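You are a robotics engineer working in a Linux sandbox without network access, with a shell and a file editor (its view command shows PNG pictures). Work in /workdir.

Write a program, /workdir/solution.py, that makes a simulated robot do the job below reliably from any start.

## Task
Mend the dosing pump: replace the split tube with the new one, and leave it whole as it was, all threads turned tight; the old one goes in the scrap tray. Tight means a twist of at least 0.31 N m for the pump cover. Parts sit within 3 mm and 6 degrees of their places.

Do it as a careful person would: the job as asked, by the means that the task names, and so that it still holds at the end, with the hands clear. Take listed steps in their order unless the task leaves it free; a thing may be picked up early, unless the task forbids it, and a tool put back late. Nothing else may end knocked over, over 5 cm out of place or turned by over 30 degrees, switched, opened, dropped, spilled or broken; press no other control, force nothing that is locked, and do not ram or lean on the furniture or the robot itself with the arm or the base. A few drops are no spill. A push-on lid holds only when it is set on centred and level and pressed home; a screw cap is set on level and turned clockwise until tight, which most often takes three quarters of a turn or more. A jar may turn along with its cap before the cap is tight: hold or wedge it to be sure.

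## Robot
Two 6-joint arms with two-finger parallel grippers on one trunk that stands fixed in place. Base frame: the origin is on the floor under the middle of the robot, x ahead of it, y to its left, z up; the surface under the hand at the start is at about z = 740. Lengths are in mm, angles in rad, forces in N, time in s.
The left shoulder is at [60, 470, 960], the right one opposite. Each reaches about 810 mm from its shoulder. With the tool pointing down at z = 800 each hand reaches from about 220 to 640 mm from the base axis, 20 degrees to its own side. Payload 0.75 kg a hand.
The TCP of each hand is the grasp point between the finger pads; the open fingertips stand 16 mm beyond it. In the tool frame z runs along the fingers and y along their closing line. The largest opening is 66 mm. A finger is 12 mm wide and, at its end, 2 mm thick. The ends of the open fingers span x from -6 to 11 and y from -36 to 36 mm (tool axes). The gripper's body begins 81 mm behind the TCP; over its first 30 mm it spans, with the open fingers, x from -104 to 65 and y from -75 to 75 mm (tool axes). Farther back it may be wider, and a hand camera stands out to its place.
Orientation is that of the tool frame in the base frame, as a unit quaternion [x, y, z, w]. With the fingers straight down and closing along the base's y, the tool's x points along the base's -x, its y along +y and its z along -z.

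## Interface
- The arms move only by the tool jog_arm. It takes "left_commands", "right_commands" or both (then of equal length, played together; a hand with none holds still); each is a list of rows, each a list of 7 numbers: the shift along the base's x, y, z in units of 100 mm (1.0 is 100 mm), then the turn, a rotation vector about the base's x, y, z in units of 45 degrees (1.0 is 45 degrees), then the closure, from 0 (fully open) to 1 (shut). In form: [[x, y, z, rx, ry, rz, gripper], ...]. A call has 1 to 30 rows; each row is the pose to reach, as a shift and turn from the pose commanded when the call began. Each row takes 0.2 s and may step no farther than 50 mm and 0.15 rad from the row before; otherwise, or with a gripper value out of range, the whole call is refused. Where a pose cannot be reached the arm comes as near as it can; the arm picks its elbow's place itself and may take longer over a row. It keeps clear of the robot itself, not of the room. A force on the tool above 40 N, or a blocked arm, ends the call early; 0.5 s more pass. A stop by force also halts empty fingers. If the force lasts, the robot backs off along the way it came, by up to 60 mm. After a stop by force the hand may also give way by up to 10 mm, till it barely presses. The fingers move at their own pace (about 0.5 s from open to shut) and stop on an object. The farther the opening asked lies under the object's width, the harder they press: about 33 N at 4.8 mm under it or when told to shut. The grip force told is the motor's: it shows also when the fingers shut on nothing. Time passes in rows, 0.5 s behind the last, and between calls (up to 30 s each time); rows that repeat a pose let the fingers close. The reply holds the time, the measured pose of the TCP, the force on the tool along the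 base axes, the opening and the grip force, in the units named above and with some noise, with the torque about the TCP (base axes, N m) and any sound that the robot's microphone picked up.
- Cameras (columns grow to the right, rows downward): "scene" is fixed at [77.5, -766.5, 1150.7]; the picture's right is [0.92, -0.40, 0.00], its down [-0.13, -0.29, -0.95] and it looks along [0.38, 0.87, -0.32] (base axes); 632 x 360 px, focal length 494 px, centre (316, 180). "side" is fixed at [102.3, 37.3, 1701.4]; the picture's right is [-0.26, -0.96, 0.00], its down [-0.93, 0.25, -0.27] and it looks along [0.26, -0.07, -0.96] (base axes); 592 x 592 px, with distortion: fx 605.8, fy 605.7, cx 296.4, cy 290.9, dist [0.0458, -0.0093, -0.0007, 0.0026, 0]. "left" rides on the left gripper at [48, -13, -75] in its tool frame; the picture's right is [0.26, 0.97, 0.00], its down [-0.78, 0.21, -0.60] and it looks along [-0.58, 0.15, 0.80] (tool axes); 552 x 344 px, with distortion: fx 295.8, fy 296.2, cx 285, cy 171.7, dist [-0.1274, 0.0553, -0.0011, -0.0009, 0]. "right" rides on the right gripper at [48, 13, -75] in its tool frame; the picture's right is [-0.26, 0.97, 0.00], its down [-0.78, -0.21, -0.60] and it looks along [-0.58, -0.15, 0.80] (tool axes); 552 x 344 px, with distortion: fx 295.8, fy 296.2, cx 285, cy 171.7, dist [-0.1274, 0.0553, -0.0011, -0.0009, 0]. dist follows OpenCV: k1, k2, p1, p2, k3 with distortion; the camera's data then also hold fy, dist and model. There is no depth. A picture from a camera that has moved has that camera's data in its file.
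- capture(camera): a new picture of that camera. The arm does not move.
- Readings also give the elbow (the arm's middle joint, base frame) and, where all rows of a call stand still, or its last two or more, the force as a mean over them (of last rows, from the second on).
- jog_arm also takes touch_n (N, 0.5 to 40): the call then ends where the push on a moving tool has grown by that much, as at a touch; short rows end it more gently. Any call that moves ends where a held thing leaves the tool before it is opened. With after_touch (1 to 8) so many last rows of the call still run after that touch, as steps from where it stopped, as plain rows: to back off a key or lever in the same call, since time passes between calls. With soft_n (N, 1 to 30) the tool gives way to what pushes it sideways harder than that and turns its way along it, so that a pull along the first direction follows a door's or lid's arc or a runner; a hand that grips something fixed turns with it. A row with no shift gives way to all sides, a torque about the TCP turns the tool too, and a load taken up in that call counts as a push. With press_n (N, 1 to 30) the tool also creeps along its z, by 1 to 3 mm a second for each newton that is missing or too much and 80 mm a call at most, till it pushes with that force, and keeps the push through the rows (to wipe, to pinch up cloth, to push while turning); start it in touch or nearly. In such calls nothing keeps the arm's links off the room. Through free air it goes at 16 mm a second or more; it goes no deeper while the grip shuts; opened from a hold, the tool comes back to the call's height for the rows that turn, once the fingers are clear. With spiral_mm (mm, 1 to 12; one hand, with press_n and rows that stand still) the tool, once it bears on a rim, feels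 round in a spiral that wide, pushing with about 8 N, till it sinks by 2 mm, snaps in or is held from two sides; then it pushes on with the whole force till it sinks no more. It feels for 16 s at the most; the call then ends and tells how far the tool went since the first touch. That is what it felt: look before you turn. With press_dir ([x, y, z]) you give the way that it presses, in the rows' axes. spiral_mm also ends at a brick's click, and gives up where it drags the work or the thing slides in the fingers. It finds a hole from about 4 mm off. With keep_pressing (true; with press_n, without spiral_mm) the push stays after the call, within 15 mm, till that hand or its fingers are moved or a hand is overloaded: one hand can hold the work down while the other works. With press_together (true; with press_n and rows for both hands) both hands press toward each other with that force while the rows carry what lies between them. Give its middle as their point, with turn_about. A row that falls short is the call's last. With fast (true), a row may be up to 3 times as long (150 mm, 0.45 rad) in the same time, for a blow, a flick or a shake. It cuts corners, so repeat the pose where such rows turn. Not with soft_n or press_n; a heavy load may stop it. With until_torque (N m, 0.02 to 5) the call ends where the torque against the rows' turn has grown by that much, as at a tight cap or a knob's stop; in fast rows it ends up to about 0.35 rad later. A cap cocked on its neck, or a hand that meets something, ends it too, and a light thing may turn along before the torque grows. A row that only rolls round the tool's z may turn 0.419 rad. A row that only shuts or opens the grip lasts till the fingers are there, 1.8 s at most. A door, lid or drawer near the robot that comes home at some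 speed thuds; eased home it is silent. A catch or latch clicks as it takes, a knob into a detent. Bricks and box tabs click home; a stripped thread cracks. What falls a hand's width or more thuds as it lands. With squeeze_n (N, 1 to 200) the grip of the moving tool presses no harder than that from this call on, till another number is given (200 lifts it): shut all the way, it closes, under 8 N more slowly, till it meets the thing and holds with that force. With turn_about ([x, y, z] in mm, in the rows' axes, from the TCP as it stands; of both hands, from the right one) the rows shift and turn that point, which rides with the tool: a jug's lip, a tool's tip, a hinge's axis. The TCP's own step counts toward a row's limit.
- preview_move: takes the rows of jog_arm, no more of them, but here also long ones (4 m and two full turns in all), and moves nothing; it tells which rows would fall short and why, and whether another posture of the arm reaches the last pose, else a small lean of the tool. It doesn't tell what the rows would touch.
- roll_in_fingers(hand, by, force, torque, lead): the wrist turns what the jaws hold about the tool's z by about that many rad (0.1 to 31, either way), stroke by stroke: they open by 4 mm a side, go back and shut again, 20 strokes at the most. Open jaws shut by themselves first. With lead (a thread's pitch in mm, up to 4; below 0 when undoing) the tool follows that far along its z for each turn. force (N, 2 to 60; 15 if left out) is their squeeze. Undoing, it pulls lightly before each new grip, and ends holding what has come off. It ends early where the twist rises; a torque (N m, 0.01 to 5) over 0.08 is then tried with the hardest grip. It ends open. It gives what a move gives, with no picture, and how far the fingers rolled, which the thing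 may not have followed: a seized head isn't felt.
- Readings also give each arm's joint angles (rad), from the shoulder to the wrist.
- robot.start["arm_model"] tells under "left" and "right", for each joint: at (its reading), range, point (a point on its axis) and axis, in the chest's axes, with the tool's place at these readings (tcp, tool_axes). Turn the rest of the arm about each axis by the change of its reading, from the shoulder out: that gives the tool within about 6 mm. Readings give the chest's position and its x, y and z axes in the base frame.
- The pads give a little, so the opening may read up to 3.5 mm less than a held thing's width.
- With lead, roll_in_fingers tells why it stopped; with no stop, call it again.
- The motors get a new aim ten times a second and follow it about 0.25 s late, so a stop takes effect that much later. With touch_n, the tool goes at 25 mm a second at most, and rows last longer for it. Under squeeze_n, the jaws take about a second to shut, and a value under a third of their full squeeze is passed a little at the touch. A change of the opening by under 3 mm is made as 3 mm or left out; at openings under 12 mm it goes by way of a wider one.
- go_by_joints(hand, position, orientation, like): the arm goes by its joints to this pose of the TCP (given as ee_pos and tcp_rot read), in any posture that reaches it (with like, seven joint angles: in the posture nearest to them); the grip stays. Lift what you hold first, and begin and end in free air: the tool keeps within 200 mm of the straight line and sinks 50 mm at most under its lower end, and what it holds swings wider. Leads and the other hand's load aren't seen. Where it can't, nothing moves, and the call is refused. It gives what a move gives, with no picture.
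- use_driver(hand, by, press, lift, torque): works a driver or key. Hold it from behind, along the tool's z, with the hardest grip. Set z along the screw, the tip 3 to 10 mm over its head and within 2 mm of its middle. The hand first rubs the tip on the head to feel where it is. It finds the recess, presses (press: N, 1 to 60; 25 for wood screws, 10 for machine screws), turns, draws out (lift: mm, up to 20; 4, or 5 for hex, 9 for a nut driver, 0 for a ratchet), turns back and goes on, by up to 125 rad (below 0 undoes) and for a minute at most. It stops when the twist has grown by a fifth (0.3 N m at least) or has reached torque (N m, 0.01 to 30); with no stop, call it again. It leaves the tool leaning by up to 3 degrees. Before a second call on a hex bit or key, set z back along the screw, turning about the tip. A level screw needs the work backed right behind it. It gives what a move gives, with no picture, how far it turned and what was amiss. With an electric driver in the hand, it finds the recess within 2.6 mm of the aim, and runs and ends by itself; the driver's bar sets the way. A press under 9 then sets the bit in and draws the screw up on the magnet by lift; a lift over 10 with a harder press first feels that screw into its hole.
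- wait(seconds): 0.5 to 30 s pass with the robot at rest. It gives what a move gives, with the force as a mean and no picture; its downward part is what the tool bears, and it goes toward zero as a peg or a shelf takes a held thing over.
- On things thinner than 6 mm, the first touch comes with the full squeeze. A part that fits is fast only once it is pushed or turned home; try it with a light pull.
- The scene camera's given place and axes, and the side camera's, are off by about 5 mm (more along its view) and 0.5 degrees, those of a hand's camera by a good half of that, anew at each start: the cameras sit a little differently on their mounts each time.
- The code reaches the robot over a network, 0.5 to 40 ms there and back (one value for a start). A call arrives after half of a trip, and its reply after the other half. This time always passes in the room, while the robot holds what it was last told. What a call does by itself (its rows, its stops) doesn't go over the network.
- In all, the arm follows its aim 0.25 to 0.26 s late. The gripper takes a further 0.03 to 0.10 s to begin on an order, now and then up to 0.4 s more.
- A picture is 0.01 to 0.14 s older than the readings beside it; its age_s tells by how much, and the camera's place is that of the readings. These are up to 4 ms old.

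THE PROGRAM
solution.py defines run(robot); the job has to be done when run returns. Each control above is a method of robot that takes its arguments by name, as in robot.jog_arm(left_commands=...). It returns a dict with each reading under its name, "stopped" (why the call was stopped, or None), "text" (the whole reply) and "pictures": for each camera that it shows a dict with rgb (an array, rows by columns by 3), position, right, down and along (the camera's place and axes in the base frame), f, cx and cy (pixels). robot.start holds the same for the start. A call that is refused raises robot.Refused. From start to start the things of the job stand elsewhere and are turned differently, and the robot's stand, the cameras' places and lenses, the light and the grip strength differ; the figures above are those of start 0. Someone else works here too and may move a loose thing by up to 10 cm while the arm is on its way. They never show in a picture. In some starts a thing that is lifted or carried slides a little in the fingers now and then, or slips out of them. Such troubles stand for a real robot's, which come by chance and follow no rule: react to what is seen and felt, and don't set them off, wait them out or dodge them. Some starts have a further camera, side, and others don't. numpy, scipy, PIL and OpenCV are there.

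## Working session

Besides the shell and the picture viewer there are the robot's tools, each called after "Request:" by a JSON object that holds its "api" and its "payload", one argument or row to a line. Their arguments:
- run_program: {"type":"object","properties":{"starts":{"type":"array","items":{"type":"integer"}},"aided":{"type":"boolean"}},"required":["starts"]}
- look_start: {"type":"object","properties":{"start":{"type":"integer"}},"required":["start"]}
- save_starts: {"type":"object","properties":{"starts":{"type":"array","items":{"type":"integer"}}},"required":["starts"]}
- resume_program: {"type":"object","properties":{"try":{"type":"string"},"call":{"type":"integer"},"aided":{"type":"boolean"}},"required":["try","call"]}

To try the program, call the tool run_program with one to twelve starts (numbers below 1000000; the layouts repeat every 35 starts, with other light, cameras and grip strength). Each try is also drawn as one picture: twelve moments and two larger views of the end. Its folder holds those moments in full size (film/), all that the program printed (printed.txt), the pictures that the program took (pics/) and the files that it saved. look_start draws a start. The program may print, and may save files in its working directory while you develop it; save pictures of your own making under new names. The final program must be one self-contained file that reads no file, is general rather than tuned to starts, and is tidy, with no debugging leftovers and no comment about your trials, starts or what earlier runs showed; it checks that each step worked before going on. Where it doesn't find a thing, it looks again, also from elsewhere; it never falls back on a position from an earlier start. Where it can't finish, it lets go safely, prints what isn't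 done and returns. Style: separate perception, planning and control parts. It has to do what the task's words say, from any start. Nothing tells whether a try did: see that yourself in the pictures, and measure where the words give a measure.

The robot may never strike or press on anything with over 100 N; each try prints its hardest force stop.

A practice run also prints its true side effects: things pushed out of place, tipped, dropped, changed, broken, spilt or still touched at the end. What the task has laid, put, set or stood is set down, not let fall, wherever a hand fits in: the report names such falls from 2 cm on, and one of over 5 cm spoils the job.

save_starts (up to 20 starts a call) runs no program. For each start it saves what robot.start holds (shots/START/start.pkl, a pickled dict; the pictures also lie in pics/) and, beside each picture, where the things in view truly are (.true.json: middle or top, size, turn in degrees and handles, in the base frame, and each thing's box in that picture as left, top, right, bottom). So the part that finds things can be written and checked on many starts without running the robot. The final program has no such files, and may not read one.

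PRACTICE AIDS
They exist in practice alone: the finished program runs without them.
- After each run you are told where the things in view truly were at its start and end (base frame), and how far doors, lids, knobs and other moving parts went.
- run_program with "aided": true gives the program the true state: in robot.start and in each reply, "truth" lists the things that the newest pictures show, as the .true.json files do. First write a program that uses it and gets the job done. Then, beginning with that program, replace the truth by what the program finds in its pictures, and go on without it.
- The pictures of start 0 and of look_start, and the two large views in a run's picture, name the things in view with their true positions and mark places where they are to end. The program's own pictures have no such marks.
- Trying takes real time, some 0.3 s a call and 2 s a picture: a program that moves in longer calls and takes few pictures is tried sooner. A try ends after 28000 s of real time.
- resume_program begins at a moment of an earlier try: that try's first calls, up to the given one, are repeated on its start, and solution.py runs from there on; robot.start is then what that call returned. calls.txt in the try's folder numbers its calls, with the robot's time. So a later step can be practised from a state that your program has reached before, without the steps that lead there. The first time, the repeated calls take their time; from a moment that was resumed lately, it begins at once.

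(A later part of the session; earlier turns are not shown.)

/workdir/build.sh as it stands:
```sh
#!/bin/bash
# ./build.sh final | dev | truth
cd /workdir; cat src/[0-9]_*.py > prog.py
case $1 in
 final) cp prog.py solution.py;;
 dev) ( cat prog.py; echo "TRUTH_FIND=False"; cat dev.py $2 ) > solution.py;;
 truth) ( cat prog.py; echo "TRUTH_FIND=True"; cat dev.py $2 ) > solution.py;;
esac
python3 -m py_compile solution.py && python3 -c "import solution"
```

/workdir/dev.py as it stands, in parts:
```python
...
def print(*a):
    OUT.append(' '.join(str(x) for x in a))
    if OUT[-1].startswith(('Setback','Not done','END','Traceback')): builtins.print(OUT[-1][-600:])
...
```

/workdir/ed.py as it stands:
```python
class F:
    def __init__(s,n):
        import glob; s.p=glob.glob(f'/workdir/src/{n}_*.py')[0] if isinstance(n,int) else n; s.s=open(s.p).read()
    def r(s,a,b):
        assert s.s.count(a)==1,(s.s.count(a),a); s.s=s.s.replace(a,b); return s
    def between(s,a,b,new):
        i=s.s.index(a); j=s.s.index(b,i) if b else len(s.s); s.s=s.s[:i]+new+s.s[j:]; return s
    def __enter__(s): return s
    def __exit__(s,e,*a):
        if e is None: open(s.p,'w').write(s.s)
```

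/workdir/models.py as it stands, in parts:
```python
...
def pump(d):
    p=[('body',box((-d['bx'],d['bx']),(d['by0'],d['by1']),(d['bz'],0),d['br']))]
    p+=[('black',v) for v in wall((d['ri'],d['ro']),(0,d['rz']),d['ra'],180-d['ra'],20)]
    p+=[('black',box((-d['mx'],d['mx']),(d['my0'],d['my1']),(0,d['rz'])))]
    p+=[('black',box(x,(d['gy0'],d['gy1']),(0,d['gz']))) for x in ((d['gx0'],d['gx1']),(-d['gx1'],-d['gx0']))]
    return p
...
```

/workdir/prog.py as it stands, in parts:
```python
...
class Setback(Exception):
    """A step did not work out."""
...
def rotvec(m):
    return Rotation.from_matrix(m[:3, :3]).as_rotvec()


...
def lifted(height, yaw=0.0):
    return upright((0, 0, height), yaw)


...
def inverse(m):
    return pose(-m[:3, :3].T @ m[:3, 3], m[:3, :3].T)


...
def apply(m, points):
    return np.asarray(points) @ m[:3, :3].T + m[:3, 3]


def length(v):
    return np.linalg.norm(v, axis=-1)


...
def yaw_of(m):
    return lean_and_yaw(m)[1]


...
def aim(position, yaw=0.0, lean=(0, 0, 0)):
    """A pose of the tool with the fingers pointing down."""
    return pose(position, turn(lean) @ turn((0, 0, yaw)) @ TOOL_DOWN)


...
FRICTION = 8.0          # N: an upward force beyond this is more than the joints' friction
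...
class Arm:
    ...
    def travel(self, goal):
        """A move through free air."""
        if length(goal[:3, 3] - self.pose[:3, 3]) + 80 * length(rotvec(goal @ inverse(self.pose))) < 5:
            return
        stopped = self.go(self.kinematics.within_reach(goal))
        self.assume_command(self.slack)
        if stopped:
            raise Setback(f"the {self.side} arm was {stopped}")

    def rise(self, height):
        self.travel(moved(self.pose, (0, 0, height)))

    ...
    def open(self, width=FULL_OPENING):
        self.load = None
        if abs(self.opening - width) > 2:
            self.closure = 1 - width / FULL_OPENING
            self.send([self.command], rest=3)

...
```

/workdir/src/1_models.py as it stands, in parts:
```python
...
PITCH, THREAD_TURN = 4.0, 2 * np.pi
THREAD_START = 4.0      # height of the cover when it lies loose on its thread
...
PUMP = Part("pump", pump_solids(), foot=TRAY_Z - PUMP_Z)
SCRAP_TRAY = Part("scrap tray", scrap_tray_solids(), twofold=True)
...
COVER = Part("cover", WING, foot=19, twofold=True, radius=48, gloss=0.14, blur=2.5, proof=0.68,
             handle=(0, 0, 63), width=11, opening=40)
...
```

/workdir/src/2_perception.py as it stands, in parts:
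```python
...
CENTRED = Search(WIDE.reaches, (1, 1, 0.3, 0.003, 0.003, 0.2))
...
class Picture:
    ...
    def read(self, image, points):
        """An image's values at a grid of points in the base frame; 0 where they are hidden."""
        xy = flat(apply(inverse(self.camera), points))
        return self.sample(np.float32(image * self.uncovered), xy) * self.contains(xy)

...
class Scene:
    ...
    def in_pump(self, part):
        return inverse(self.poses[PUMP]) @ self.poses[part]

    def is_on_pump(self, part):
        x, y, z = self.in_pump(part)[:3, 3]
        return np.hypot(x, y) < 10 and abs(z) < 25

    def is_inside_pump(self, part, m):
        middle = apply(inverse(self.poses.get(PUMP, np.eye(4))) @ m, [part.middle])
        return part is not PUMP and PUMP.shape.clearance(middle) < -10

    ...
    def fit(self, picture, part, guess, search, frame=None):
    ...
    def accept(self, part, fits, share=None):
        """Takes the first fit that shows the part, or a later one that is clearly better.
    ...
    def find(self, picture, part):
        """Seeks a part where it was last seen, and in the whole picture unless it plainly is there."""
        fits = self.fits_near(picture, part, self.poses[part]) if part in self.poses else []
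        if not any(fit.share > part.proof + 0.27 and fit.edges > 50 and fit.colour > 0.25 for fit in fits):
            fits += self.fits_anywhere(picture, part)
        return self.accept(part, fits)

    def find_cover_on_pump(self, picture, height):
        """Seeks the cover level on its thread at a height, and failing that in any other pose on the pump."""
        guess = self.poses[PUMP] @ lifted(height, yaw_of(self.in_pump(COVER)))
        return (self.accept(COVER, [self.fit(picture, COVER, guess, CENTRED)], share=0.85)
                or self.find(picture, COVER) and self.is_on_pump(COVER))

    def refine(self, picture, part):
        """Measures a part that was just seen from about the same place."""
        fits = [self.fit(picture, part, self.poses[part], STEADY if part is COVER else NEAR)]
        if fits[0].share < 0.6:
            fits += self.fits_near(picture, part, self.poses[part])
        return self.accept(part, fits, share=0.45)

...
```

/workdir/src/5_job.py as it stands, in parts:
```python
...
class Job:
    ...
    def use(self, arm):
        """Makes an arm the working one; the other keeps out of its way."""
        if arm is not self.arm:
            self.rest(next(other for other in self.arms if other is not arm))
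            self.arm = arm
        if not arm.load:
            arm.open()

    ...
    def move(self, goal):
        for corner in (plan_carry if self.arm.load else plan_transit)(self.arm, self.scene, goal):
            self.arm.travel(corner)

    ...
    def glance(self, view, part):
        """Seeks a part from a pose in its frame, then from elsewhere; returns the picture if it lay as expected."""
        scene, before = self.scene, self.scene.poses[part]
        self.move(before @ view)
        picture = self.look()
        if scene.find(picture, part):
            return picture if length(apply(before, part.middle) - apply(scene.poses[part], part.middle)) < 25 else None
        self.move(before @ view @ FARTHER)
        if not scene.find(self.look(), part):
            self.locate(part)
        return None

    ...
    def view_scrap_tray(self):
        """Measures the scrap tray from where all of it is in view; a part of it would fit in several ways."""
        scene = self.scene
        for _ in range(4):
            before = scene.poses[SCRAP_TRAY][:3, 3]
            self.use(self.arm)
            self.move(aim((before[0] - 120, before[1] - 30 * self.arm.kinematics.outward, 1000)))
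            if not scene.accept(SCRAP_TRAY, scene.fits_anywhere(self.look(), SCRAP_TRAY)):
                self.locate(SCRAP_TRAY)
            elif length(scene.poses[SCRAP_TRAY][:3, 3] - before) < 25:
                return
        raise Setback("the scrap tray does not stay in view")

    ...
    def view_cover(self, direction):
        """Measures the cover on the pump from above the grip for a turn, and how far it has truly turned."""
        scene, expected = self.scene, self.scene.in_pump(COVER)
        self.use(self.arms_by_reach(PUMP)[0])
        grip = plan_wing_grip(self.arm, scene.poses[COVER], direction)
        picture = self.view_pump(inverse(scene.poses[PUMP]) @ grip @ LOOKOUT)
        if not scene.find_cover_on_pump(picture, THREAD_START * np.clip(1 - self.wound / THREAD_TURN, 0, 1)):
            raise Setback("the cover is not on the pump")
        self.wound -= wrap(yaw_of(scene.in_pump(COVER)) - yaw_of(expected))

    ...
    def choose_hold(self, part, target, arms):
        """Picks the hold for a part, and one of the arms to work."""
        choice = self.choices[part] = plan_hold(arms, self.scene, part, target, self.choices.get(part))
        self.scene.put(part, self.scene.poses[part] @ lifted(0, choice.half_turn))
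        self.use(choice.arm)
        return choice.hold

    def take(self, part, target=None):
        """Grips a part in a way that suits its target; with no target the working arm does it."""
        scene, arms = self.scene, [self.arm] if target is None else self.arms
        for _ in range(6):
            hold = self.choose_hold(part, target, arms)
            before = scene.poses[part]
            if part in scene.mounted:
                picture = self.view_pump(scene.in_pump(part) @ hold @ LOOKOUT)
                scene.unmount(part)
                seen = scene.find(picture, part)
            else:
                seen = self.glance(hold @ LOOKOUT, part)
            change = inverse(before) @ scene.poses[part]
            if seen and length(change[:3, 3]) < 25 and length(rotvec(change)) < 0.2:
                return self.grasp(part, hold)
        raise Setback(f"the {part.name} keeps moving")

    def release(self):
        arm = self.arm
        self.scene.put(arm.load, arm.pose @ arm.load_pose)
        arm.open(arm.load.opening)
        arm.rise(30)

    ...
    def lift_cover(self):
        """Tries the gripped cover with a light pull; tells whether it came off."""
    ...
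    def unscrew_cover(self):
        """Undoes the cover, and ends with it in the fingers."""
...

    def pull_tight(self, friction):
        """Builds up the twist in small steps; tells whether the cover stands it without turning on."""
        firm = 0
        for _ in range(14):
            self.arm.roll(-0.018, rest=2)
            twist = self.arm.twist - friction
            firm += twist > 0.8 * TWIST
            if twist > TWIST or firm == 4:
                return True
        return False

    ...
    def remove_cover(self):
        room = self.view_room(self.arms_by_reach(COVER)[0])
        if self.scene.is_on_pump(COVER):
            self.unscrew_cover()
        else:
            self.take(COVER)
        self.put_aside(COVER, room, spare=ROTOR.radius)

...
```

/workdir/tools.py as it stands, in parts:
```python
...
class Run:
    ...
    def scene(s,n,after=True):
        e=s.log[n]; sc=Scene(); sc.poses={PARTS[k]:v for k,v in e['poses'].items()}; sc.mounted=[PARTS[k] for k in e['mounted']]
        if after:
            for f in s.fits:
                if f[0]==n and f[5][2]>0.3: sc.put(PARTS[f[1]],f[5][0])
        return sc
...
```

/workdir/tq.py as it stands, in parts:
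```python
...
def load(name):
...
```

```bash
cd /workdir && python3 - <<'E'
import pickle,glob,numpy as np
rows=[]
for d in sorted(glob.glob('runs/03[6-9]_*')+glob.glob('runs/04[0178]_*')):
    for m in pickle.load(open(d+'/log.pkl','rb'))['moves']:
        if m[8]: rows.append((float(m[10][2]),d[5:],m[9],m[7],m[8]))
rows.sort(); print(len(rows)); print(rows[:22])
E
cat > /tmp/e.py <<'E'
from ed import F
with F(2) as f:
    f.r('''    def is_on_pump(self, part):
        x, y, z = self.in_pump(part)[:3, 3]
        return np.hypot(x, y) < 10 and abs(z) < 25
''','''    def is_on_pump(self, part, within=10):
        x, y, z = self.in_pump(part)[:3, 3]
        return np.hypot(x, y) < within and abs(z) < 25
''')
    s=open('src/2_perception.py').read()
    a=s.index('    def find_cover_on_pump('); b=s.index('    def refine(self, picture, part):')
    f.r(s[a:b],'''    def find_cover_on_pump(self, picture, wound):
        """Seeks the cover level on its thread; one that is hardly wound on may lie in another pose on the pump."""
        height = THREAD_START * np.clip(1 - wound / THREAD_TURN, 0, 1)
        guess = self.poses[PUMP] @ lifted(height, yaw_of(self.in_pump(COVER)))
        return (self.accept(COVER, [self.fit(picture, COVER, guess, CENTRED)], share=0.6 if wound > 0.6 else 0.85)
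                or self.find(picture, COVER) and self.is_on_pump(COVER))

''')
with F(4) as f:
    f.r('''            raise Setback(f"the {self.side} arm was {stopped}")
''','''            raise Setback(f"the {self.side} arm was {stopped}")
        if self.load and self.push < -2 * FRICTION:
            raise Setback(f"the {self.load.name} is held fast")
''')
with F(5) as f:
    f.r("scene.find_cover_on_pump(picture, THREAD_START * np.clip(1 - self.wound / THREAD_TURN, 0, 1))","scene.find_cover_on_pump(picture, self.wound)")
    f.r('''        for _ in range(6):
            hold = self.choose_hold(part, target, arms)''','''        for attempt in range(6):
            hold = self.choose_hold(part, target, arms)''')
    f.r('''            change = inverse(before) @ scene.poses[part]
            if seen and length(change[:3, 3]) < 25 and length(rotvec(change)) < 0.2:
''','''            turned = length(rotvec(inverse(before) @ scene.poses[part]))
            if seen and scene.has_stayed(part, before) and turned < 0.2 + 0.07 * attempt:
''')
    f.r('''            return picture if length(apply(before, part.middle) - apply(scene.poses[part], part.middle)) < 25 else None
''','''            return picture if scene.has_stayed(part, before) else None
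''')
    f.r('''            before = scene.poses[SCRAP_TRAY][:3, 3]
            self.use(self.arm)
            self.move(aim((before[0] - 120, before[1] - 30 * self.arm.kinematics.outward, 1000)))
''','''            before = scene.poses[SCRAP_TRAY]
            self.use(self.arm)
            self.move(aim((before[0, 3] - 120, before[1, 3] - 30 * self.arm.kinematics.outward, 1000)))
''')
    f.r('''            elif length(scene.poses[SCRAP_TRAY][:3, 3] - before) < 25:
''','''            elif scene.has_stayed(SCRAP_TRAY, before):
''')
    f.r('''    def pull_tight(self, friction):''','''    def pick_loose_cover(self):
        """Takes a cover that seems to lie loose; tells whether it did. On the pump it is first tried with a pull."""
        self.take(COVER)
        if not self.scene.is_on_pump(COVER, within=30) or self.lift_cover():
            return True
        self.release()
        return False

    def pull_tight(self, friction):''')
    f.r('''        if self.scene.is_on_pump(COVER):
            self.unscrew_cover()
        else:
            self.take(COVER)
        self.put_aside''','''        if self.scene.is_on_pump(COVER) or not self.pick_loose_cover():
            self.unscrew_cover()
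        self.put_aside''')
with F(2) as f:
    f.r('''    def is_inside_pump(self''','''    def has_stayed(self, part, before):
        return length(apply(before, part.middle) - apply(self.poses[part], part.middle)) < 25

    def is_inside_pump(self''')
E
PYTHONPATH=. python3 /tmp/e.py; ./build.sh dev; awk 'length>120{print FILENAME": "FNR": "length}' src/*.py
```

```text
7350
[(-21.3, '048_start141', 106, 8, 'cover'), (-19.8, '048_start141', 79, 3, 'cover'), (-18.1, '048_start141', 105, 3, 'cover'), (-14.6, '036_start8', 300, 2, 'cover'), (-8.1, '041_start126', 187, 2, 'new tube'), (-7.8, '036_start8', 299, 2, 'cover'), (-7.6, '039_start79', 32, 26, 'cover'), (-7.5, '039_start70', 35, 37, 'cover'), (-7.4, '040_start85', 194, 2, 'new tube'), (-7.3, '048_start71', 309, 3, 'cover'), (-7.2, '040_start99', 245, 4, 'cover'), (-7.2, '041_start137', 326, 3, 'cover'), (-7.2, '048_start104', 85, 2, 'rotor'), (-7.1, '039_start71', 34, 37, 'cover'), (-7.1, '039_start71', 162, 2, 'new tube'), (-7.1, '041_start126', 272, 3, 'cover'), (-7.1, '048_start70', 80, 2, 'rotor'), (-7.0, '037_start22', 267, 6, 'cover'), (-7.0, '040_start101', 159, 5, 'new tube'), (-7.0, '040_start104', 154, 4, 'new tube'), (-7.0, '041_start121', 282, 3, 'cover'), (-6.9, '036_start13', 140, 5, 'new tube')]
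```

```bash
cd /workdir && cat build.sh && wc -l src/*.py && cat src/5_job.py
```

```text
#!/bin/bash
# ./build.sh final | dev | truth
cd /workdir; cat src/[0-9]_*.py > prog.py
case $1 in
 final) cp prog.py solution.py;;
 dev) ( cat prog.py; echo "TRUTH_FIND=False"; cat dev.py $2 ) > solution.py;;
 truth) ( cat prog.py; echo "TRUTH_FIND=True"; cat dev.py $2 ) > solution.py;;
esac
python3 -m py_compile solution.py && python3 -c "import solution"
  200 src/0_geometry.py
  109 src/1_models.py
  411 src/2_perception.py
  257 src/3_planning.py
  228 src/4_control.py
  504 src/5_job.py
 1709 total


# =============================================================================
# The job
# =============================================================================

LOOKOUT = pose((25, 0, -65))    # from a grip back to where the camera sees the whole part
HOVER = pose((0, 0, -24))       # from a grip back to where the fingers are just clear
FARTHER = pose((40, 0, -90))    # from a view back to a wider one
SEATING_FORCE = {NEW_TUBE: 12, ROTOR: 10, COVER: 6}
CATCHING_FORCE = 11             # N under which the loose cover catches its thread
PINCH_FORCE = 25                # N to push the rotor's rollers past the tube
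TWIST = 0.45                    # N m beyond the wrist's friction; tight is 0.31


class Job:
    def __init__(self, robot):
        link = Link(robot)
        self.arms = [Arm(link, side) for side in ("left", "right")]
        self.scene = Scene()
        self.arm = None
        self.choices = {}
        self.wound = THREAD_TURN    # how far the cover is screwed on

    # ---- getting about

    def rest(self, arm):
        if arm.pose[2, 3] < 930:
            arm.rise(950 - arm.pose[2, 3])
        arm.travel(aim((300, arm.kinematics.outward * 350, 1030)))

    def use(self, arm):
        """Makes an arm the working one; the other keeps out of its way."""
        if arm is not self.arm:
            self.rest(next(other for other in self.arms if other is not arm))
            self.arm = arm
        if not arm.load:
            arm.open()

    def arms_by_reach(self, part):
        """Both arms, first the one that is nearer to a part."""
        above = aim(self.scene.poses[part][:3, 3])
        return sorted(self.arms, key=lambda arm: arm.kinematics.span(above) - 12 * (arm is self.arm))

    def move(self, goal):
        for corner in (plan_carry if self.arm.load else plan_transit)(self.arm, self.scene, goal):
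            self.arm.travel(corner)

    # ---- looking

    def look(self):
        """A picture from the working hand; what it holds is measured anew in it."""
        arm, picture = self.arm, self.arm.look()
        if arm.load:
            self.scene.put(arm.load, arm.pose @ arm.load_pose)
            self.scene.refine_held(picture, arm.load, arm.pose)
            arm.load_pose = inverse(arm.pose) @ self.scene.poses[arm.load]
        return picture

    def locate(self, part, near=None):
        """Looks over the table from one place after another till a part is found."""
        near = self.scene.poses[part][:3, 3] if near is None else near
        for arm, view in plan_views([self.arm] if self.arm and self.arm.load else self.arms, near)[:12]:
            self.use(arm)
            self.move(view)
            if self.scene.find(self.look(), part):
                return
        raise Setback(f"the {part.name} is not to be seen")

    def glance(self, view, part):
        """Seeks a part from a pose in its frame, then from elsewhere; returns the picture if it lay as expected."""
        scene, before = self.scene, self.scene.poses[part]
        self.move(before @ view)
        picture = self.look()
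        if scene.find(picture, part):
            return picture if scene.has_stayed(part, before) else None
        self.move(before @ view @ FARTHER)
        if not scene.find(self.look(), part):
            self.locate(part)
        return None

    def look_from(self, view, part):
        """Brings the working hand to a pose in a part's frame and measures the part from there."""
        arm = self.arm
        for _ in range(4):
            self.use(arm)
            picture = self.glance(view, part)
            if picture:
                return picture
        raise Setback(f"the {part.name} does not stay in view")

    def view_pump(self, view):
        """Measures the pump from a pose in its frame, and levels the working arm by it."""
        picture = self.look_from(view, PUMP)
        correction = self.arm.level(self.scene.poses[PUMP], PUMP_Z)
        self.scene.put(PUMP, correction @ self.scene.poses[PUMP])
        picture.camera = correction @ picture.camera
        return picture

    def view_scrap_tray(self):
        """Measures the scrap tray from where all of it is in view; a part of it would fit in several ways."""
        scene = self.scene
        for _ in range(4):
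            before = scene.poses[SCRAP_TRAY]
            self.use(self.arm)
            self.move(aim((before[0, 3] - 120, before[1, 3] - 30 * self.arm.kinematics.outward, 1000)))
            if not scene.accept(SCRAP_TRAY, scene.fits_anywhere(self.look(), SCRAP_TRAY)):
                self.locate(SCRAP_TRAY)
            elif scene.has_stayed(SCRAP_TRAY, before):
                return
        raise Setback("the scrap tray does not stay in view")

    def view_room(self, arm):
        """Maps the free table on an arm's side, and looks out for the tall pack there."""
        scene, outward = self.scene, arm.kinematics.outward
        self.use(arm)
        for ahead, aside in ((-125, 360), (-165, 280)):
            self.move(aim((scene.poses[SCRAP_TRAY][0, 3] + ahead, scene.poses[PUMP][1, 3] + aside * outward, 1040)))
            picture = self.look()
            scene.accept(PACK, scene.fits_anywhere(picture, PACK))
        return scene.room(picture)

    def offset_in_pump(self, part):
        """Looks at a part and at the pump below it; returns the part's pose in the pump's frame."""
        picture = self.look()
        if not (self.scene.refine_pump(picture) if self.arm.load else self.scene.find(picture, PUMP)):
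            raise Setback("the pump is not where it was")
        if not (part is self.arm.load or self.scene.find(picture, part)):
            raise Setback(f"the {part.name} is not where it was")
        return self.scene.in_pump(part)

    def view_cover(self, direction):
        """Measures the cover on the pump from above the grip for a turn, and how far it has truly turned."""
        scene, expected = self.scene, self.scene.in_pump(COVER)
        self.use(self.arms_by_reach(PUMP)[0])
        grip = plan_wing_grip(self.arm, scene.poses[COVER], direction)
        picture = self.view_pump(inverse(scene.poses[PUMP]) @ grip @ LOOKOUT)
        if not scene.find_cover_on_pump(picture, self.wound):
            raise Setback("the cover is not on the pump")
        self.wound -= wrap(yaw_of(scene.in_pump(COVER)) - yaw_of(expected))

    # ---- handling

    def grasp(self, part, hold):
        """Closes the last few centimetres on a part and grips it."""
        arm, poses = self.arm, self.scene.poses
        arm.open(part.opening)
        hover = poses[part] @ hold @ HOVER
        arm.settle(hover, 2.0, tries=3)
        if length(arm.pose[:3, 3] - hover[:3, 3]) > 15:
            raise Setback(f"the hand is held off the {part.name}")
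        if not self.scene.refine(self.look(), part):
            raise Setback(f"the {part.name} is not where it was")
        arm.settle(poses[part] @ hold, 1.0, tries=4)
        if not arm.close_on(part, poses[part]):
            raise Setback(f"the fingers missed the {part.name}")

    def choose_hold(self, part, target, arms):
        """Picks the hold for a part, and one of the arms to work."""
        choice = self.choices[part] = plan_hold(arms, self.scene, part, target, self.choices.get(part))
        self.scene.put(part, self.scene.poses[part] @ lifted(0, choice.half_turn))
        self.use(choice.arm)
        return choice.hold

    def take(self, part, target=None):
        """Grips a part in a way that suits its target; with no target the working arm does it."""
        scene, arms = self.scene, [self.arm] if target is None else self.arms
        for attempt in range(6):
            hold = self.choose_hold(part, target, arms)
            before = scene.poses[part]
            if part in scene.mounted:
                picture = self.view_pump(scene.in_pump(part) @ hold @ LOOKOUT)
                scene.unmount(part)
                seen = scene.find(picture, part)
            else:
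                seen = self.glance(hold @ LOOKOUT, part)
            turned = length(rotvec(inverse(before) @ scene.poses[part]))
            if seen and scene.has_stayed(part, before) and turned < 0.2 + 0.07 * attempt:
                return self.grasp(part, hold)
        raise Setback(f"the {part.name} keeps moving")

    def release(self):
        arm = self.arm
        self.scene.put(arm.load, arm.pose @ arm.load_pose)
        arm.open(arm.load.opening)
        arm.rise(30)

    def set_down(self, target):
        """Sets the held part down by touch; tells whether its place was free."""
        arm = self.arm
        height = arm.tool_for(target)[2, 3]
        arm.go(arm.tool_for(moved(target, (0, 0, 27))))
        arm.lower(height)
        if arm.pose[2, 3] > height + 14:
            return False
        self.release()
        return True

    def put_aside(self, part, room, spare=0.0):
        for _ in range(3):
            place = plan_spot(self.arm, self.scene, room, part.radius, spare)
            if place is None:
                break
            room = np.minimum(room, length(TABLE_GRID - place) - part.radius)
            target = plan_parking(self.arm, self.scene, part, place)
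            self.move(self.arm.tool_for(moved(target, (0, 0, 50))))
            self.look()
            if self.set_down(target):
                return
        raise Setback(f"there is no place for the {part.name}")

    def shed(self, tube):
        """The rollers pinch the tube, so it rises with the rotor.

        Just clear of the shaft the rotor is tipped and twisted; the ring then holds the tube back, and it drops.
        """
        arm, scene = self.arm, self.scene
        scene.unmount(tube)
        arm.settle(self.tool_at(lifted(23)), 1.2, tries=3)
        for attempt in range(4):
            tipped = pose((0, 0, 23), turn((0.13 + 0.03 * attempt, 0, 0)))
            arm.settle(self.tool_at(tipped), 1.5, tries=2)
            for angle in plan_twists(arm.rolled):
                arm.go(arm.kinematics.within_reach(self.tool_at(tipped @ lifted(0, angle))))
            if not scene.hangs_on_rotor(self.look(), tube):
                return arm.go(moved(arm.pose, (0, 0, 20)))
        raise Setback(f"the {tube.name} sticks to the rotor")

    def tool_at(self, offset):
        """The tool's pose that brings the held part to a pose in the pump's frame."""
        return self.arm.tool_for(self.scene.poses[PUMP] @ offset)

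    def lower_into_pump(self, part):
        """Lines the held part up over its place and lowers it; starts again where it catches."""
        arm = self.arm
        self.move(self.tool_at(lifted(48)))
        self.offset_in_pump(part)
        arm.settle(self.tool_at(lifted(35)), 1.5, tries=2)
        self.offset_in_pump(part)
        for _ in range(5):
            gate, *way = plan_way_in(part, inverse(arm.load_pose))
            for _ in range(3):
                arm.settle(self.tool_at(gate), 0.7, tries=4)
                if fits(part, inverse(gate) @ self.offset_in_pump(part), 3, slack=1):
                    break
            for offset in way:
                arm.go(self.tool_at(offset))
                if arm.push > FRICTION and arm.pose[2, 3] > self.tool_at(offset)[2, 3] + 9:
                    break
            else:
                arm.press(SEATING_FORCE[part])
            if part is COVER:
                arm.assume_load_level()
            if sits(part, self.offset_in_pump(part)):
                return
        raise Setback(f"the {part.name} does not go into its place")

    def work_rotor_home(self):
        """The rollers bind on the tube in the last millimetres, so the rotor is rocked under a growing push."""
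        for force in (SEATING_FORCE[ROTOR], PINCH_FORCE):
            self.arm.press(force)
            self.arm.wiggle(self.scene.poses[PUMP][:3, 3])

    def centre_in_place(self, part):
        """Shifts and turns the held part within the play that it has in its place."""
        for _ in range(2):
            offset, pump = self.offset_in_pump(part), self.scene.poses[PUMP]
            if is_centred(offset, 1.3, 2.0):
                return
            error = upright(offset[:3, 3] * (1, 1, 0), yaw_of(offset))
            self.arm.go(pump @ inverse(pump @ error) @ self.arm.pose)

    def install(self, part):
        """Puts a part in its place, and takes it again if letting go has shifted it."""
        scene = self.scene
        scene.unmount(part)
        for _ in range(3):
            if self.arm.load is not part:
                self.view_pump(self.choose_hold(part, scene.poses[PUMP], self.arms) @ LOOKOUT)
                self.take(part, scene.poses[PUMP])
            if not (scene.is_on_pump(part) and sits(part, self.offset_in_pump(part))):
                self.lower_into_pump(part)
            if part is ROTOR:
                self.work_rotor_home()
            self.arm.relax()
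            if part is not COVER:
                self.centre_in_place(part)
            hold = inverse(self.arm.load_pose)
            self.release()
            self.arm.open()
            self.arm.travel(scene.poses[part] @ hold @ LOOKOUT)
            offset = self.offset_in_pump(part)
            if not sits(part, offset, doubt=1.2):
                raise Setback(f"the {part.name} does not sit in its place")
            if part is COVER or is_centred(offset, 2.0, 3.5) and offset[2, 3] < 3.5:
                break
        scene.mounted.append(part)

    def grip_wing(self, direction):
        """Grips the cover for a turn (1: to undo); returns how far the wrist can then go."""
        arm, cover = self.arm, self.scene.poses[COVER]
        self.grasp(COVER, inverse(cover) @ plan_wing_grip(arm, cover, direction))
        return ROLL_LIMIT + direction * arm.rolled

    def turn_cover(self, angle, **options):
        """Turns the gripped cover under a light push; tells whether the turn was stopped."""
        arm, start = self.arm, self.arm.rolled
        arm.send([moved(arm.command, (0, 0, -4))])
        if angle < 0 and self.wound < 0.5:
            arm.press(CATCHING_FORCE)
        stopped = arm.roll(angle, PITCH, **options)
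        self.wound += arm.rolled - start
        arm.assume_load_level()
        return bool(stopped)

    def lift_cover(self):
        """Tries the gripped cover with a light pull; tells whether it came off."""
        arm, low = self.arm, self.arm.pose
        self.scene.unmount(COVER)
        for _ in range(3):
            if arm.pose[2, 3] < low[2, 3] + 14 and arm.push > -1.5 * FRICTION:
                arm.go(arm.kinematics.within_reach(moved(low, (0, 0, 20))))
        self.wound = max(self.wound, 1.0)
        if self.offset_in_pump(COVER)[2, 3] > THREAD_START + 6:
            self.wound = 0.0
            return True
        arm.settle(low, 2.0, tries=3)
        return False

    def unscrew_cover(self):
        """Undoes the cover, and ends with it in the fingers."""
        for _ in range(7):
            self.view_cover(1)
            angle = plan_undo_stroke(self.wound, self.grip_wing(1))
            limit = 1.2 if self.wound > 0.9 * THREAD_TURN else 0.4
            jammed = angle > 0 and self.turn_cover(angle, until_torque=limit)
            self.arm.relax()
            if (jammed or self.wound < 0.2) and self.lift_cover():
                return
            self.release()
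        raise Setback("the cover does not come off")

    def pick_loose_cover(self):
        """Takes a cover that seems to lie loose; tells whether it did. On the pump it is first tried with a pull."""
        self.take(COVER)
        if not self.scene.is_on_pump(COVER, within=30) or self.lift_cover():
            return True
        self.release()
        return False

    def pull_tight(self, friction):
        """Builds up the twist in small steps; tells whether the cover stands it without turning on."""
        firm = 0
        for _ in range(14):
            self.arm.roll(-0.018, rest=2)
            twist = self.arm.twist - friction
            firm += twist > 0.8 * TWIST
            if twist > TWIST or firm == 4:
                return True
        return False

    # ---- the steps

    def survey(self):
        poses = self.scene.poses
        self.locate(PUMP, near=np.array([430, 0]))
        for arm in sorted(self.arms, key=lambda arm: arm is not self.arm):
            self.use(arm)
            x, y, _ = poses[PUMP][:3, 3]
            self.view_pump(inverse(poses[PUMP]) @ aim((x - 70, y + 95 * arm.kinematics.outward, 980)))
        self.locate(SCRAP_TRAY, near=apply(poses[PUMP], (150, -30, 0)))
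        self.view_scrap_tray()
        self.locate(NEW_TUBE, near=apply(poses[PUMP], (-150, -30, 0)))

    def remove_cover(self):
        room = self.view_room(self.arms_by_reach(COVER)[0])
        if self.scene.is_on_pump(COVER) or not self.pick_loose_cover():
            self.unscrew_cover()
        self.put_aside(COVER, room, spare=ROTOR.radius)

    def remove_rotor(self, tube=OLD_TUBE):
        for arm in self.arms_by_reach(ROTOR):
            room = self.view_room(arm)
            if plan_spot(arm, self.scene, room, ROTOR.radius + 4) is not None:
                break
        self.take(ROTOR)
        if self.scene.is_on_pump(ROTOR):
            self.shed(tube)
        self.put_aside(ROTOR, room)

    def scrap_old_tube(self):
        poses = self.scene.poses

        def target():
            return facing(poses[SCRAP_TRAY], poses[OLD_TUBE]) @ pose((0, 29, 4))

        self.choose_hold(OLD_TUBE, target(), self.arms)
        self.view_scrap_tray()
        self.take(OLD_TUBE, target())
        self.arm.go(moved(self.arm.pose, (0, 0, 30)))
        self.look_from(inverse(poses[SCRAP_TRAY]) @ self.arm.tool_for(moved(target(), (0, 0, 110))), SCRAP_TRAY)
        self.arm.travel(self.arm.tool_for(moved(target(), (0, 0, 45))))
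        if not self.set_down(target()):
            raise Setback("the split tube does not go into the scrap tray")
        picture = self.look_from(inverse(poses[SCRAP_TRAY]) @ moved(self.arm.pose, (0, 0, 80)), SCRAP_TRAY)
        if not (self.scene.find(picture, OLD_TUBE) and self.scene.is_scrapped(OLD_TUBE)):
            raise Setback("the split tube does not lie in the scrap tray")

    def fit_rotor(self):
        """Fits the rotor; where that has dislodged the tube, both are done again."""
        if NEW_TUBE not in self.scene.mounted:
            if self.scene.is_on_pump(ROTOR):
                self.remove_rotor(NEW_TUBE)
            self.install(NEW_TUBE)
        self.install(ROTOR)
        self.scene.unmount(NEW_TUBE)
        if not (self.scene.refine(self.look(), NEW_TUBE) and sits(NEW_TUBE, self.scene.in_pump(NEW_TUBE), doubt=4)):
            raise Setback("the new tube has left its place")
        self.scene.mounted.append(NEW_TUBE)

    def close_cover(self):
        if COVER not in self.scene.mounted:
            if self.scene.is_on_pump(COVER):
                self.unscrew_cover()
            self.wound = 0.0
            self.install(COVER)
        tight = False
        for _ in range(6):
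            self.view_cover(-1)
            self.arm.roll(-0.1, rest=2)
            friction = np.clip(self.arm.twist, 0.05, 0.3)
            tight = self.turn_cover(-self.grip_wing(-1), step=0.08, until_torque=0.3) and self.pull_tight(friction)
            self.arm.relax()
            self.release()
            if tight or self.wound > 1.6 * THREAD_TURN:
                break
        if not (tight and self.wound > 0.6 * THREAD_TURN):
            self.scene.unmount(COVER)
            self.wound = min(self.wound, THREAD_TURN)
            raise Setback("the cover does not run on its thread")

    # ---- running

    def let_go(self):
        """Frees the working hand without letting anything fall."""
        arm = self.arm
        if arm and arm.load:
            arm.relax()
            arm.lower(TABLE_Z + arm.load.handle[2] - arm.load.foot)
            self.release()
        elif arm:
            arm.open(min(max(arm.opening, 34), FULL_OPENING))
            arm.rise(30)

    def attempt(self, step):
        for _ in range(4):
            try:
                step()
                return True
            except Setback as setback:
                print(f"Setback: {setback}.")
                if isinstance(setback, Slip):
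                    self.scene.put(setback.part, setback.last_pose)
                try:
                    self.let_go()
                except Setback as further:
                    print(f"Setback: {further}.")
        return False

    def run(self):
        steps = [("find the parts", self.survey),
                 ("take the cover off", self.remove_cover),
                 ("take the rotor out", self.remove_rotor),
                 ("put the split tube in the scrap tray", self.scrap_old_tube),
                 ("fit the new tube", lambda: self.install(NEW_TUBE)),
                 ("fit the rotor", self.fit_rotor),
                 ("screw the cover on tight", self.close_cover)]
        while steps and self.attempt(steps[0][1]):
            print(f"Done: {steps.pop(0)[0]}.")
        for name, _ in steps:
            print(f"Not done: {name}.")
        if self.arm:
            self.attempt(lambda: self.rest(self.arm))


def fits(part, offset, height, slack):
    """Whether a part's pose in the pump's frame is centred, level and no higher than given."""
    aside = max(length(offset[:2, 3]), abs(apply(offset, part.handle * (1, 1, 0))[0]))
    return aside < slack and offset[2, 3] < height and tilt_of(offset) < np.radians(1.5 * slack)


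def sits(part, offset, doubt=0.0):
    """Whether a part is seen down in its place; the cover lies loose on its thread, the rotor on its shaft."""
    height, slack = {NEW_TUBE: (3.2, 2.4), ROTOR: (7.0, 4.0), COVER: (THREAD_START + 2.4, 2.4)}[part]
    return fits(part, offset, height + doubt, slack + doubt / 2)


def is_centred(offset, aside, degrees):
    """Whether a part that sits in its place is near the middle of its play."""
    return length(offset[:2, 3]) < aside and abs(yaw_of(offset)) < np.radians(degrees)


def run(robot):
    Job(robot).run()
```

```bash
cd /workdir && cat src/4_control.py
```

```text
# =============================================================================
# Control
# =============================================================================

# How far a joint's command can lead the joint before its friction gives way.
PLAY = np.array([3.5, 12.5, 7.5, 1.5, 1.5, 5.0]) / 1000
STIFFNESS = 1.7         # N for each mm that the command lies below the hand
FRICTION = 8.0          # N: an upward force beyond this is more than the joints' friction
ROWS_PER_CALL = 26


class Link:
    """The robot and its latest readings."""

    def __init__(self, robot):
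        self.robot, self.readings = robot, dict(robot.start)

    def call(self, name, **arguments):
        try:
            reply = getattr(self.robot, name)(**arguments)
        except self.robot.Refused as refusal:
            raise Setback(f"the robot refused a call ({refusal})") from refusal
        self.readings.update(reply)
        return reply


class Arm:
    """One arm with its gripper and camera.

    The joints sag and stick, so moves are planned on the joints' commands with both allowed for.
    """

    def __init__(self, link, side):
        self.link, self.side = link, side
        self.kinematics = Kinematics(link.readings, side)
        self.reading_errors = np.zeros(6)
        self.closure = 0.0
        self.load = self.load_pose = None
        self.assume_command(np.zeros(6))
        data = link.readings["pictures"][side]
        axes = Rotation.from_matrix(np.transpose([data["right"], data["down"], data["along"]]))
        nominal = inverse(self.pose) @ pose(data["position"], axes.as_matrix())
        self.mount = calibrate_mount(data, nominal, self.opening)

    # ---- readings

    def reading(self, name):
        return self.link.readings[f"{self.side}_{name}"]

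    @property
    def joints(self):
        return np.array(self.reading("joint angles"))[self.kinematics.used]

    @property
    def opening(self):
        return self.reading("width")

    @property
    def pose(self):
        read = pose(self.reading("ee_pos"), Rotation.from_quat(self.reading("tcp_rot")).as_matrix())
        forward = self.kinematics.forward
        return forward(self.joints + self.reading_errors) @ inverse(forward(self.joints)) @ read

    @property
    def rolled(self):
        return self.kinematics.roll_of(self.joints)

    @property
    def push(self):
        """The force with which the hand bears down, friction included."""
        return self.reading("ft_force")[2]

    @property
    def twist(self):
        """The torque against a clockwise roll, friction included."""
        return -self.pose[:3, 2] @ self.reading("moment")

    def look(self):
        data = self.link.call("capture", camera=self.side)["pictures"][self.side]
        tool = inverse(self.mount)
        fingers = placed_fingers(BLADES, tool, self.opening) + placed_fingers(KNUCKLES, tool, self.opening)
        return Picture(data, self.pose @ self.mount, fingers)

    def level(self, seen, height):
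        """Corrects the joints' readings by a thing that stands level at a known height.

        Returns what that does to the poses seen from here.
        """
        before = self.pose
        _, axes, points = self.kinematics.chain(self.joints + self.reading_errors)
        jacobian = np.c_[axes[:, :2], np.cross(axes, seen[:3, 3] - points)[:, 2]].T
        error = np.r_[-lean_and_yaw(seen)[0][:2], height - seen[2, 3]] + jacobian @ self.reading_errors
        gain = np.square((0, 0.01, 0.01, 0.03, 0.03, 0))[:, None] * jacobian.T
        noise = np.diag(np.square((0.002, 0.002, 1.5)))
        self.reading_errors = gain @ np.linalg.solve(jacobian @ gain + noise, error)
        return self.pose @ inverse(before)

    # ---- commands

    def assume_command(self, slack):
        """Reckons the commanded pose from the readings and from how far the command leads each joint."""
        self.slack = slack
        self.command = self.kinematics.forward(self.joints + self.kinematics.sag(self.joints) + slack)

    def commanded_joints(self):
        return self.kinematics.refine(self.command, self.joints)

    def strain(self):
        return self.commanded_joints() - self.joints - self.kinematics.sag(self.joints)

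    def send(self, commands, rest=1, **options):
        """Plays commanded poses, the last one some rows longer; returns why it stopped early, if it did."""
        commands = commands + commands[-1:] * rest
        for first in range(0, len(commands), ROWS_PER_CALL):
            batch, strain = commands[first:first + ROWS_PER_CALL], self.strain()
            rows = [np.r_[(m[:3, 3] - self.command[:3, 3]) / 100, rotvec(m @ inverse(self.command)) / (np.pi / 4),
                          self.closure].tolist() for m in batch]
            stopped = self.link.call("jog_arm", **{f"{self.side}_commands": rows}, **options)["stopped"]
            if stopped:
                self.assume_command(np.zeros(6))
            else:
                self.command = batch[-1]
                self.slack = np.clip(self.slack + self.strain() - strain, -PLAY, PLAY)
            if self.load and self.opening < self.load.width / 2:
                lost, self.load = self.load, None
                raise Slip(lost, self.pose @ self.load_pose)
            if stopped:
                return stopped
        return None

    def go(self, goal, **options):
        """One move to a pose, which ends within a few millimetres of it."""
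        kinematics, joints = self.kinematics, self.joints
        actual = joints + self.reading_errors
        change = kinematics.solve(goal @ inverse(self.pose) @ kinematics.forward(actual), actual) - actual
        taut = self.commanded_joints() + np.where(np.abs(change) > 0.0009, np.sign(change) * PLAY - self.slack, 0)
        start = kinematics.forward(taut)
        end = kinematics.forward(taut + change + kinematics.sag(joints + change) - kinematics.sag(joints))
        return self.send([start] + kinematics.path(start, end, taut), **options)

    def travel(self, goal):
        """A move through free air."""
        if length(goal[:3, 3] - self.pose[:3, 3]) + 80 * length(rotvec(goal @ inverse(self.pose))) < 5:
            return
        stopped = self.go(self.kinematics.within_reach(goal))
        self.assume_command(self.slack)
        if stopped:
            raise Setback(f"the {self.side} arm was {stopped}")
        if self.load and self.push < -2 * FRICTION:
            raise Setback(f"the {self.load.name} is held fast")

    def rise(self, height):
        self.travel(moved(self.pose, (0, 0, height)))

    def settle(self, goal, tolerance, tries=5):
        """Repeats the move till the readings agree with the goal, or the hand bears on something."""
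        goal = self.kinematics.within_reach(goal)
        for _ in range(tries):
            shift, angle = goal[:3, 3] - self.pose[:3, 3], rotvec(goal @ inverse(self.pose))
            if max(length(shift[:2]), abs(shift[2]) / 2, 80 * length(angle)) < tolerance:
                return
            if self.go(goal):
                raise Setback(f"the {self.side} hand met something")
            if self.push > 1.5 * FRICTION:
                return self.relax()

    def press(self, force):
        """Bears down with about a force."""
        for _ in range(4):
            if self.push > force - 3 or self.send([moved(self.command, (0, 0, (self.push - force) / STIFFNESS))]):
                return

    def relax(self):
        """Stops pressing on whatever the hand bears on."""
        for _ in range(3):
            if self.push > FRICTION / 2:
                self.send([moved(self.command, (0, 0, self.push / STIFFNESS))])

    def wiggle(self, centre):
        """Rocks and twists the tool about a point, which frees a held thing that binds."""
        self.send([pivoted(self.command, (0.05 * np.cos(t), 0.05 * np.sin(t), 0.07 * np.sin(1.5 * t)), centre)
                   for t in np.linspace(0, 4 * np.pi, 19)] + [self.command])

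    def lower(self, height):
        """Goes straight down till it bears on something, which is expected with the TCP at a height.

        The joints' friction can feel like a touch, so an early one counts only if the hand is held up.
        """
        for _ in range(6):
            before = self.pose[2, 3]
            self.go(moved(self.pose, (0, 0, -7)))
            if self.pose[2, 3] > before - 2.5:
                self.relax()
                break
            depths = np.arange(5, max(self.pose[2, 3] - height + 30, 10), 5)
            self.send([moved(self.command, (0, 0, -depth)) for depth in depths], touch_n=6)
            if self.pose[2, 3] < height + 7:
                break

    def roll(self, angle, pitch=0.0, step=0.14, **options):
        """Turns the tool about its own axis, counter-clockwise from above, along a thread of that pitch."""
        angles = np.linspace(0, angle, int(abs(angle) / step) + 2)[1:]
        return self.send([self.command @ lifted(-pitch * a / (2 * np.pi), -a) for a in angles], **options)

    def open(self, width=FULL_OPENING):
        self.load = None
        if abs(self.opening - width) > 2:
            self.closure = 1 - width / FULL_OPENING
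            self.send([self.command], rest=3)

    def close_on(self, part, part_pose):
        """Shuts the fingers; tells whether they hold the part."""
        self.closure = 1.0
        self.send([self.command], rest=4)
        if abs(self.opening - part.width) < 3:
            self.load, self.load_pose = part, part.clamped(inverse(self.pose) @ part_pose)
        return self.load is part

    def assume_load_level(self):
        """Pressed on something level, a held thing pivots in the fingers and lies flat."""
        load, closing = self.pose @ self.load_pose, self.pose[:3, 1]
        flat_load = pivoted(load, -closing * (lean_and_yaw(load)[0] @ closing), apply(load, self.load.middle))
        self.load_pose = inverse(self.pose) @ flat_load

    def tool_for(self, load_target):
        return load_target @ inverse(self.load_pose)
```

```bash
cd /workdir && sed -i 's/if self.load and self.push < -2 \* FRICTION:/if self.load and self.push < -1.7 * FRICTION:/' src/4_control.py && ./build.sh dev
```

```text
(no output)
```

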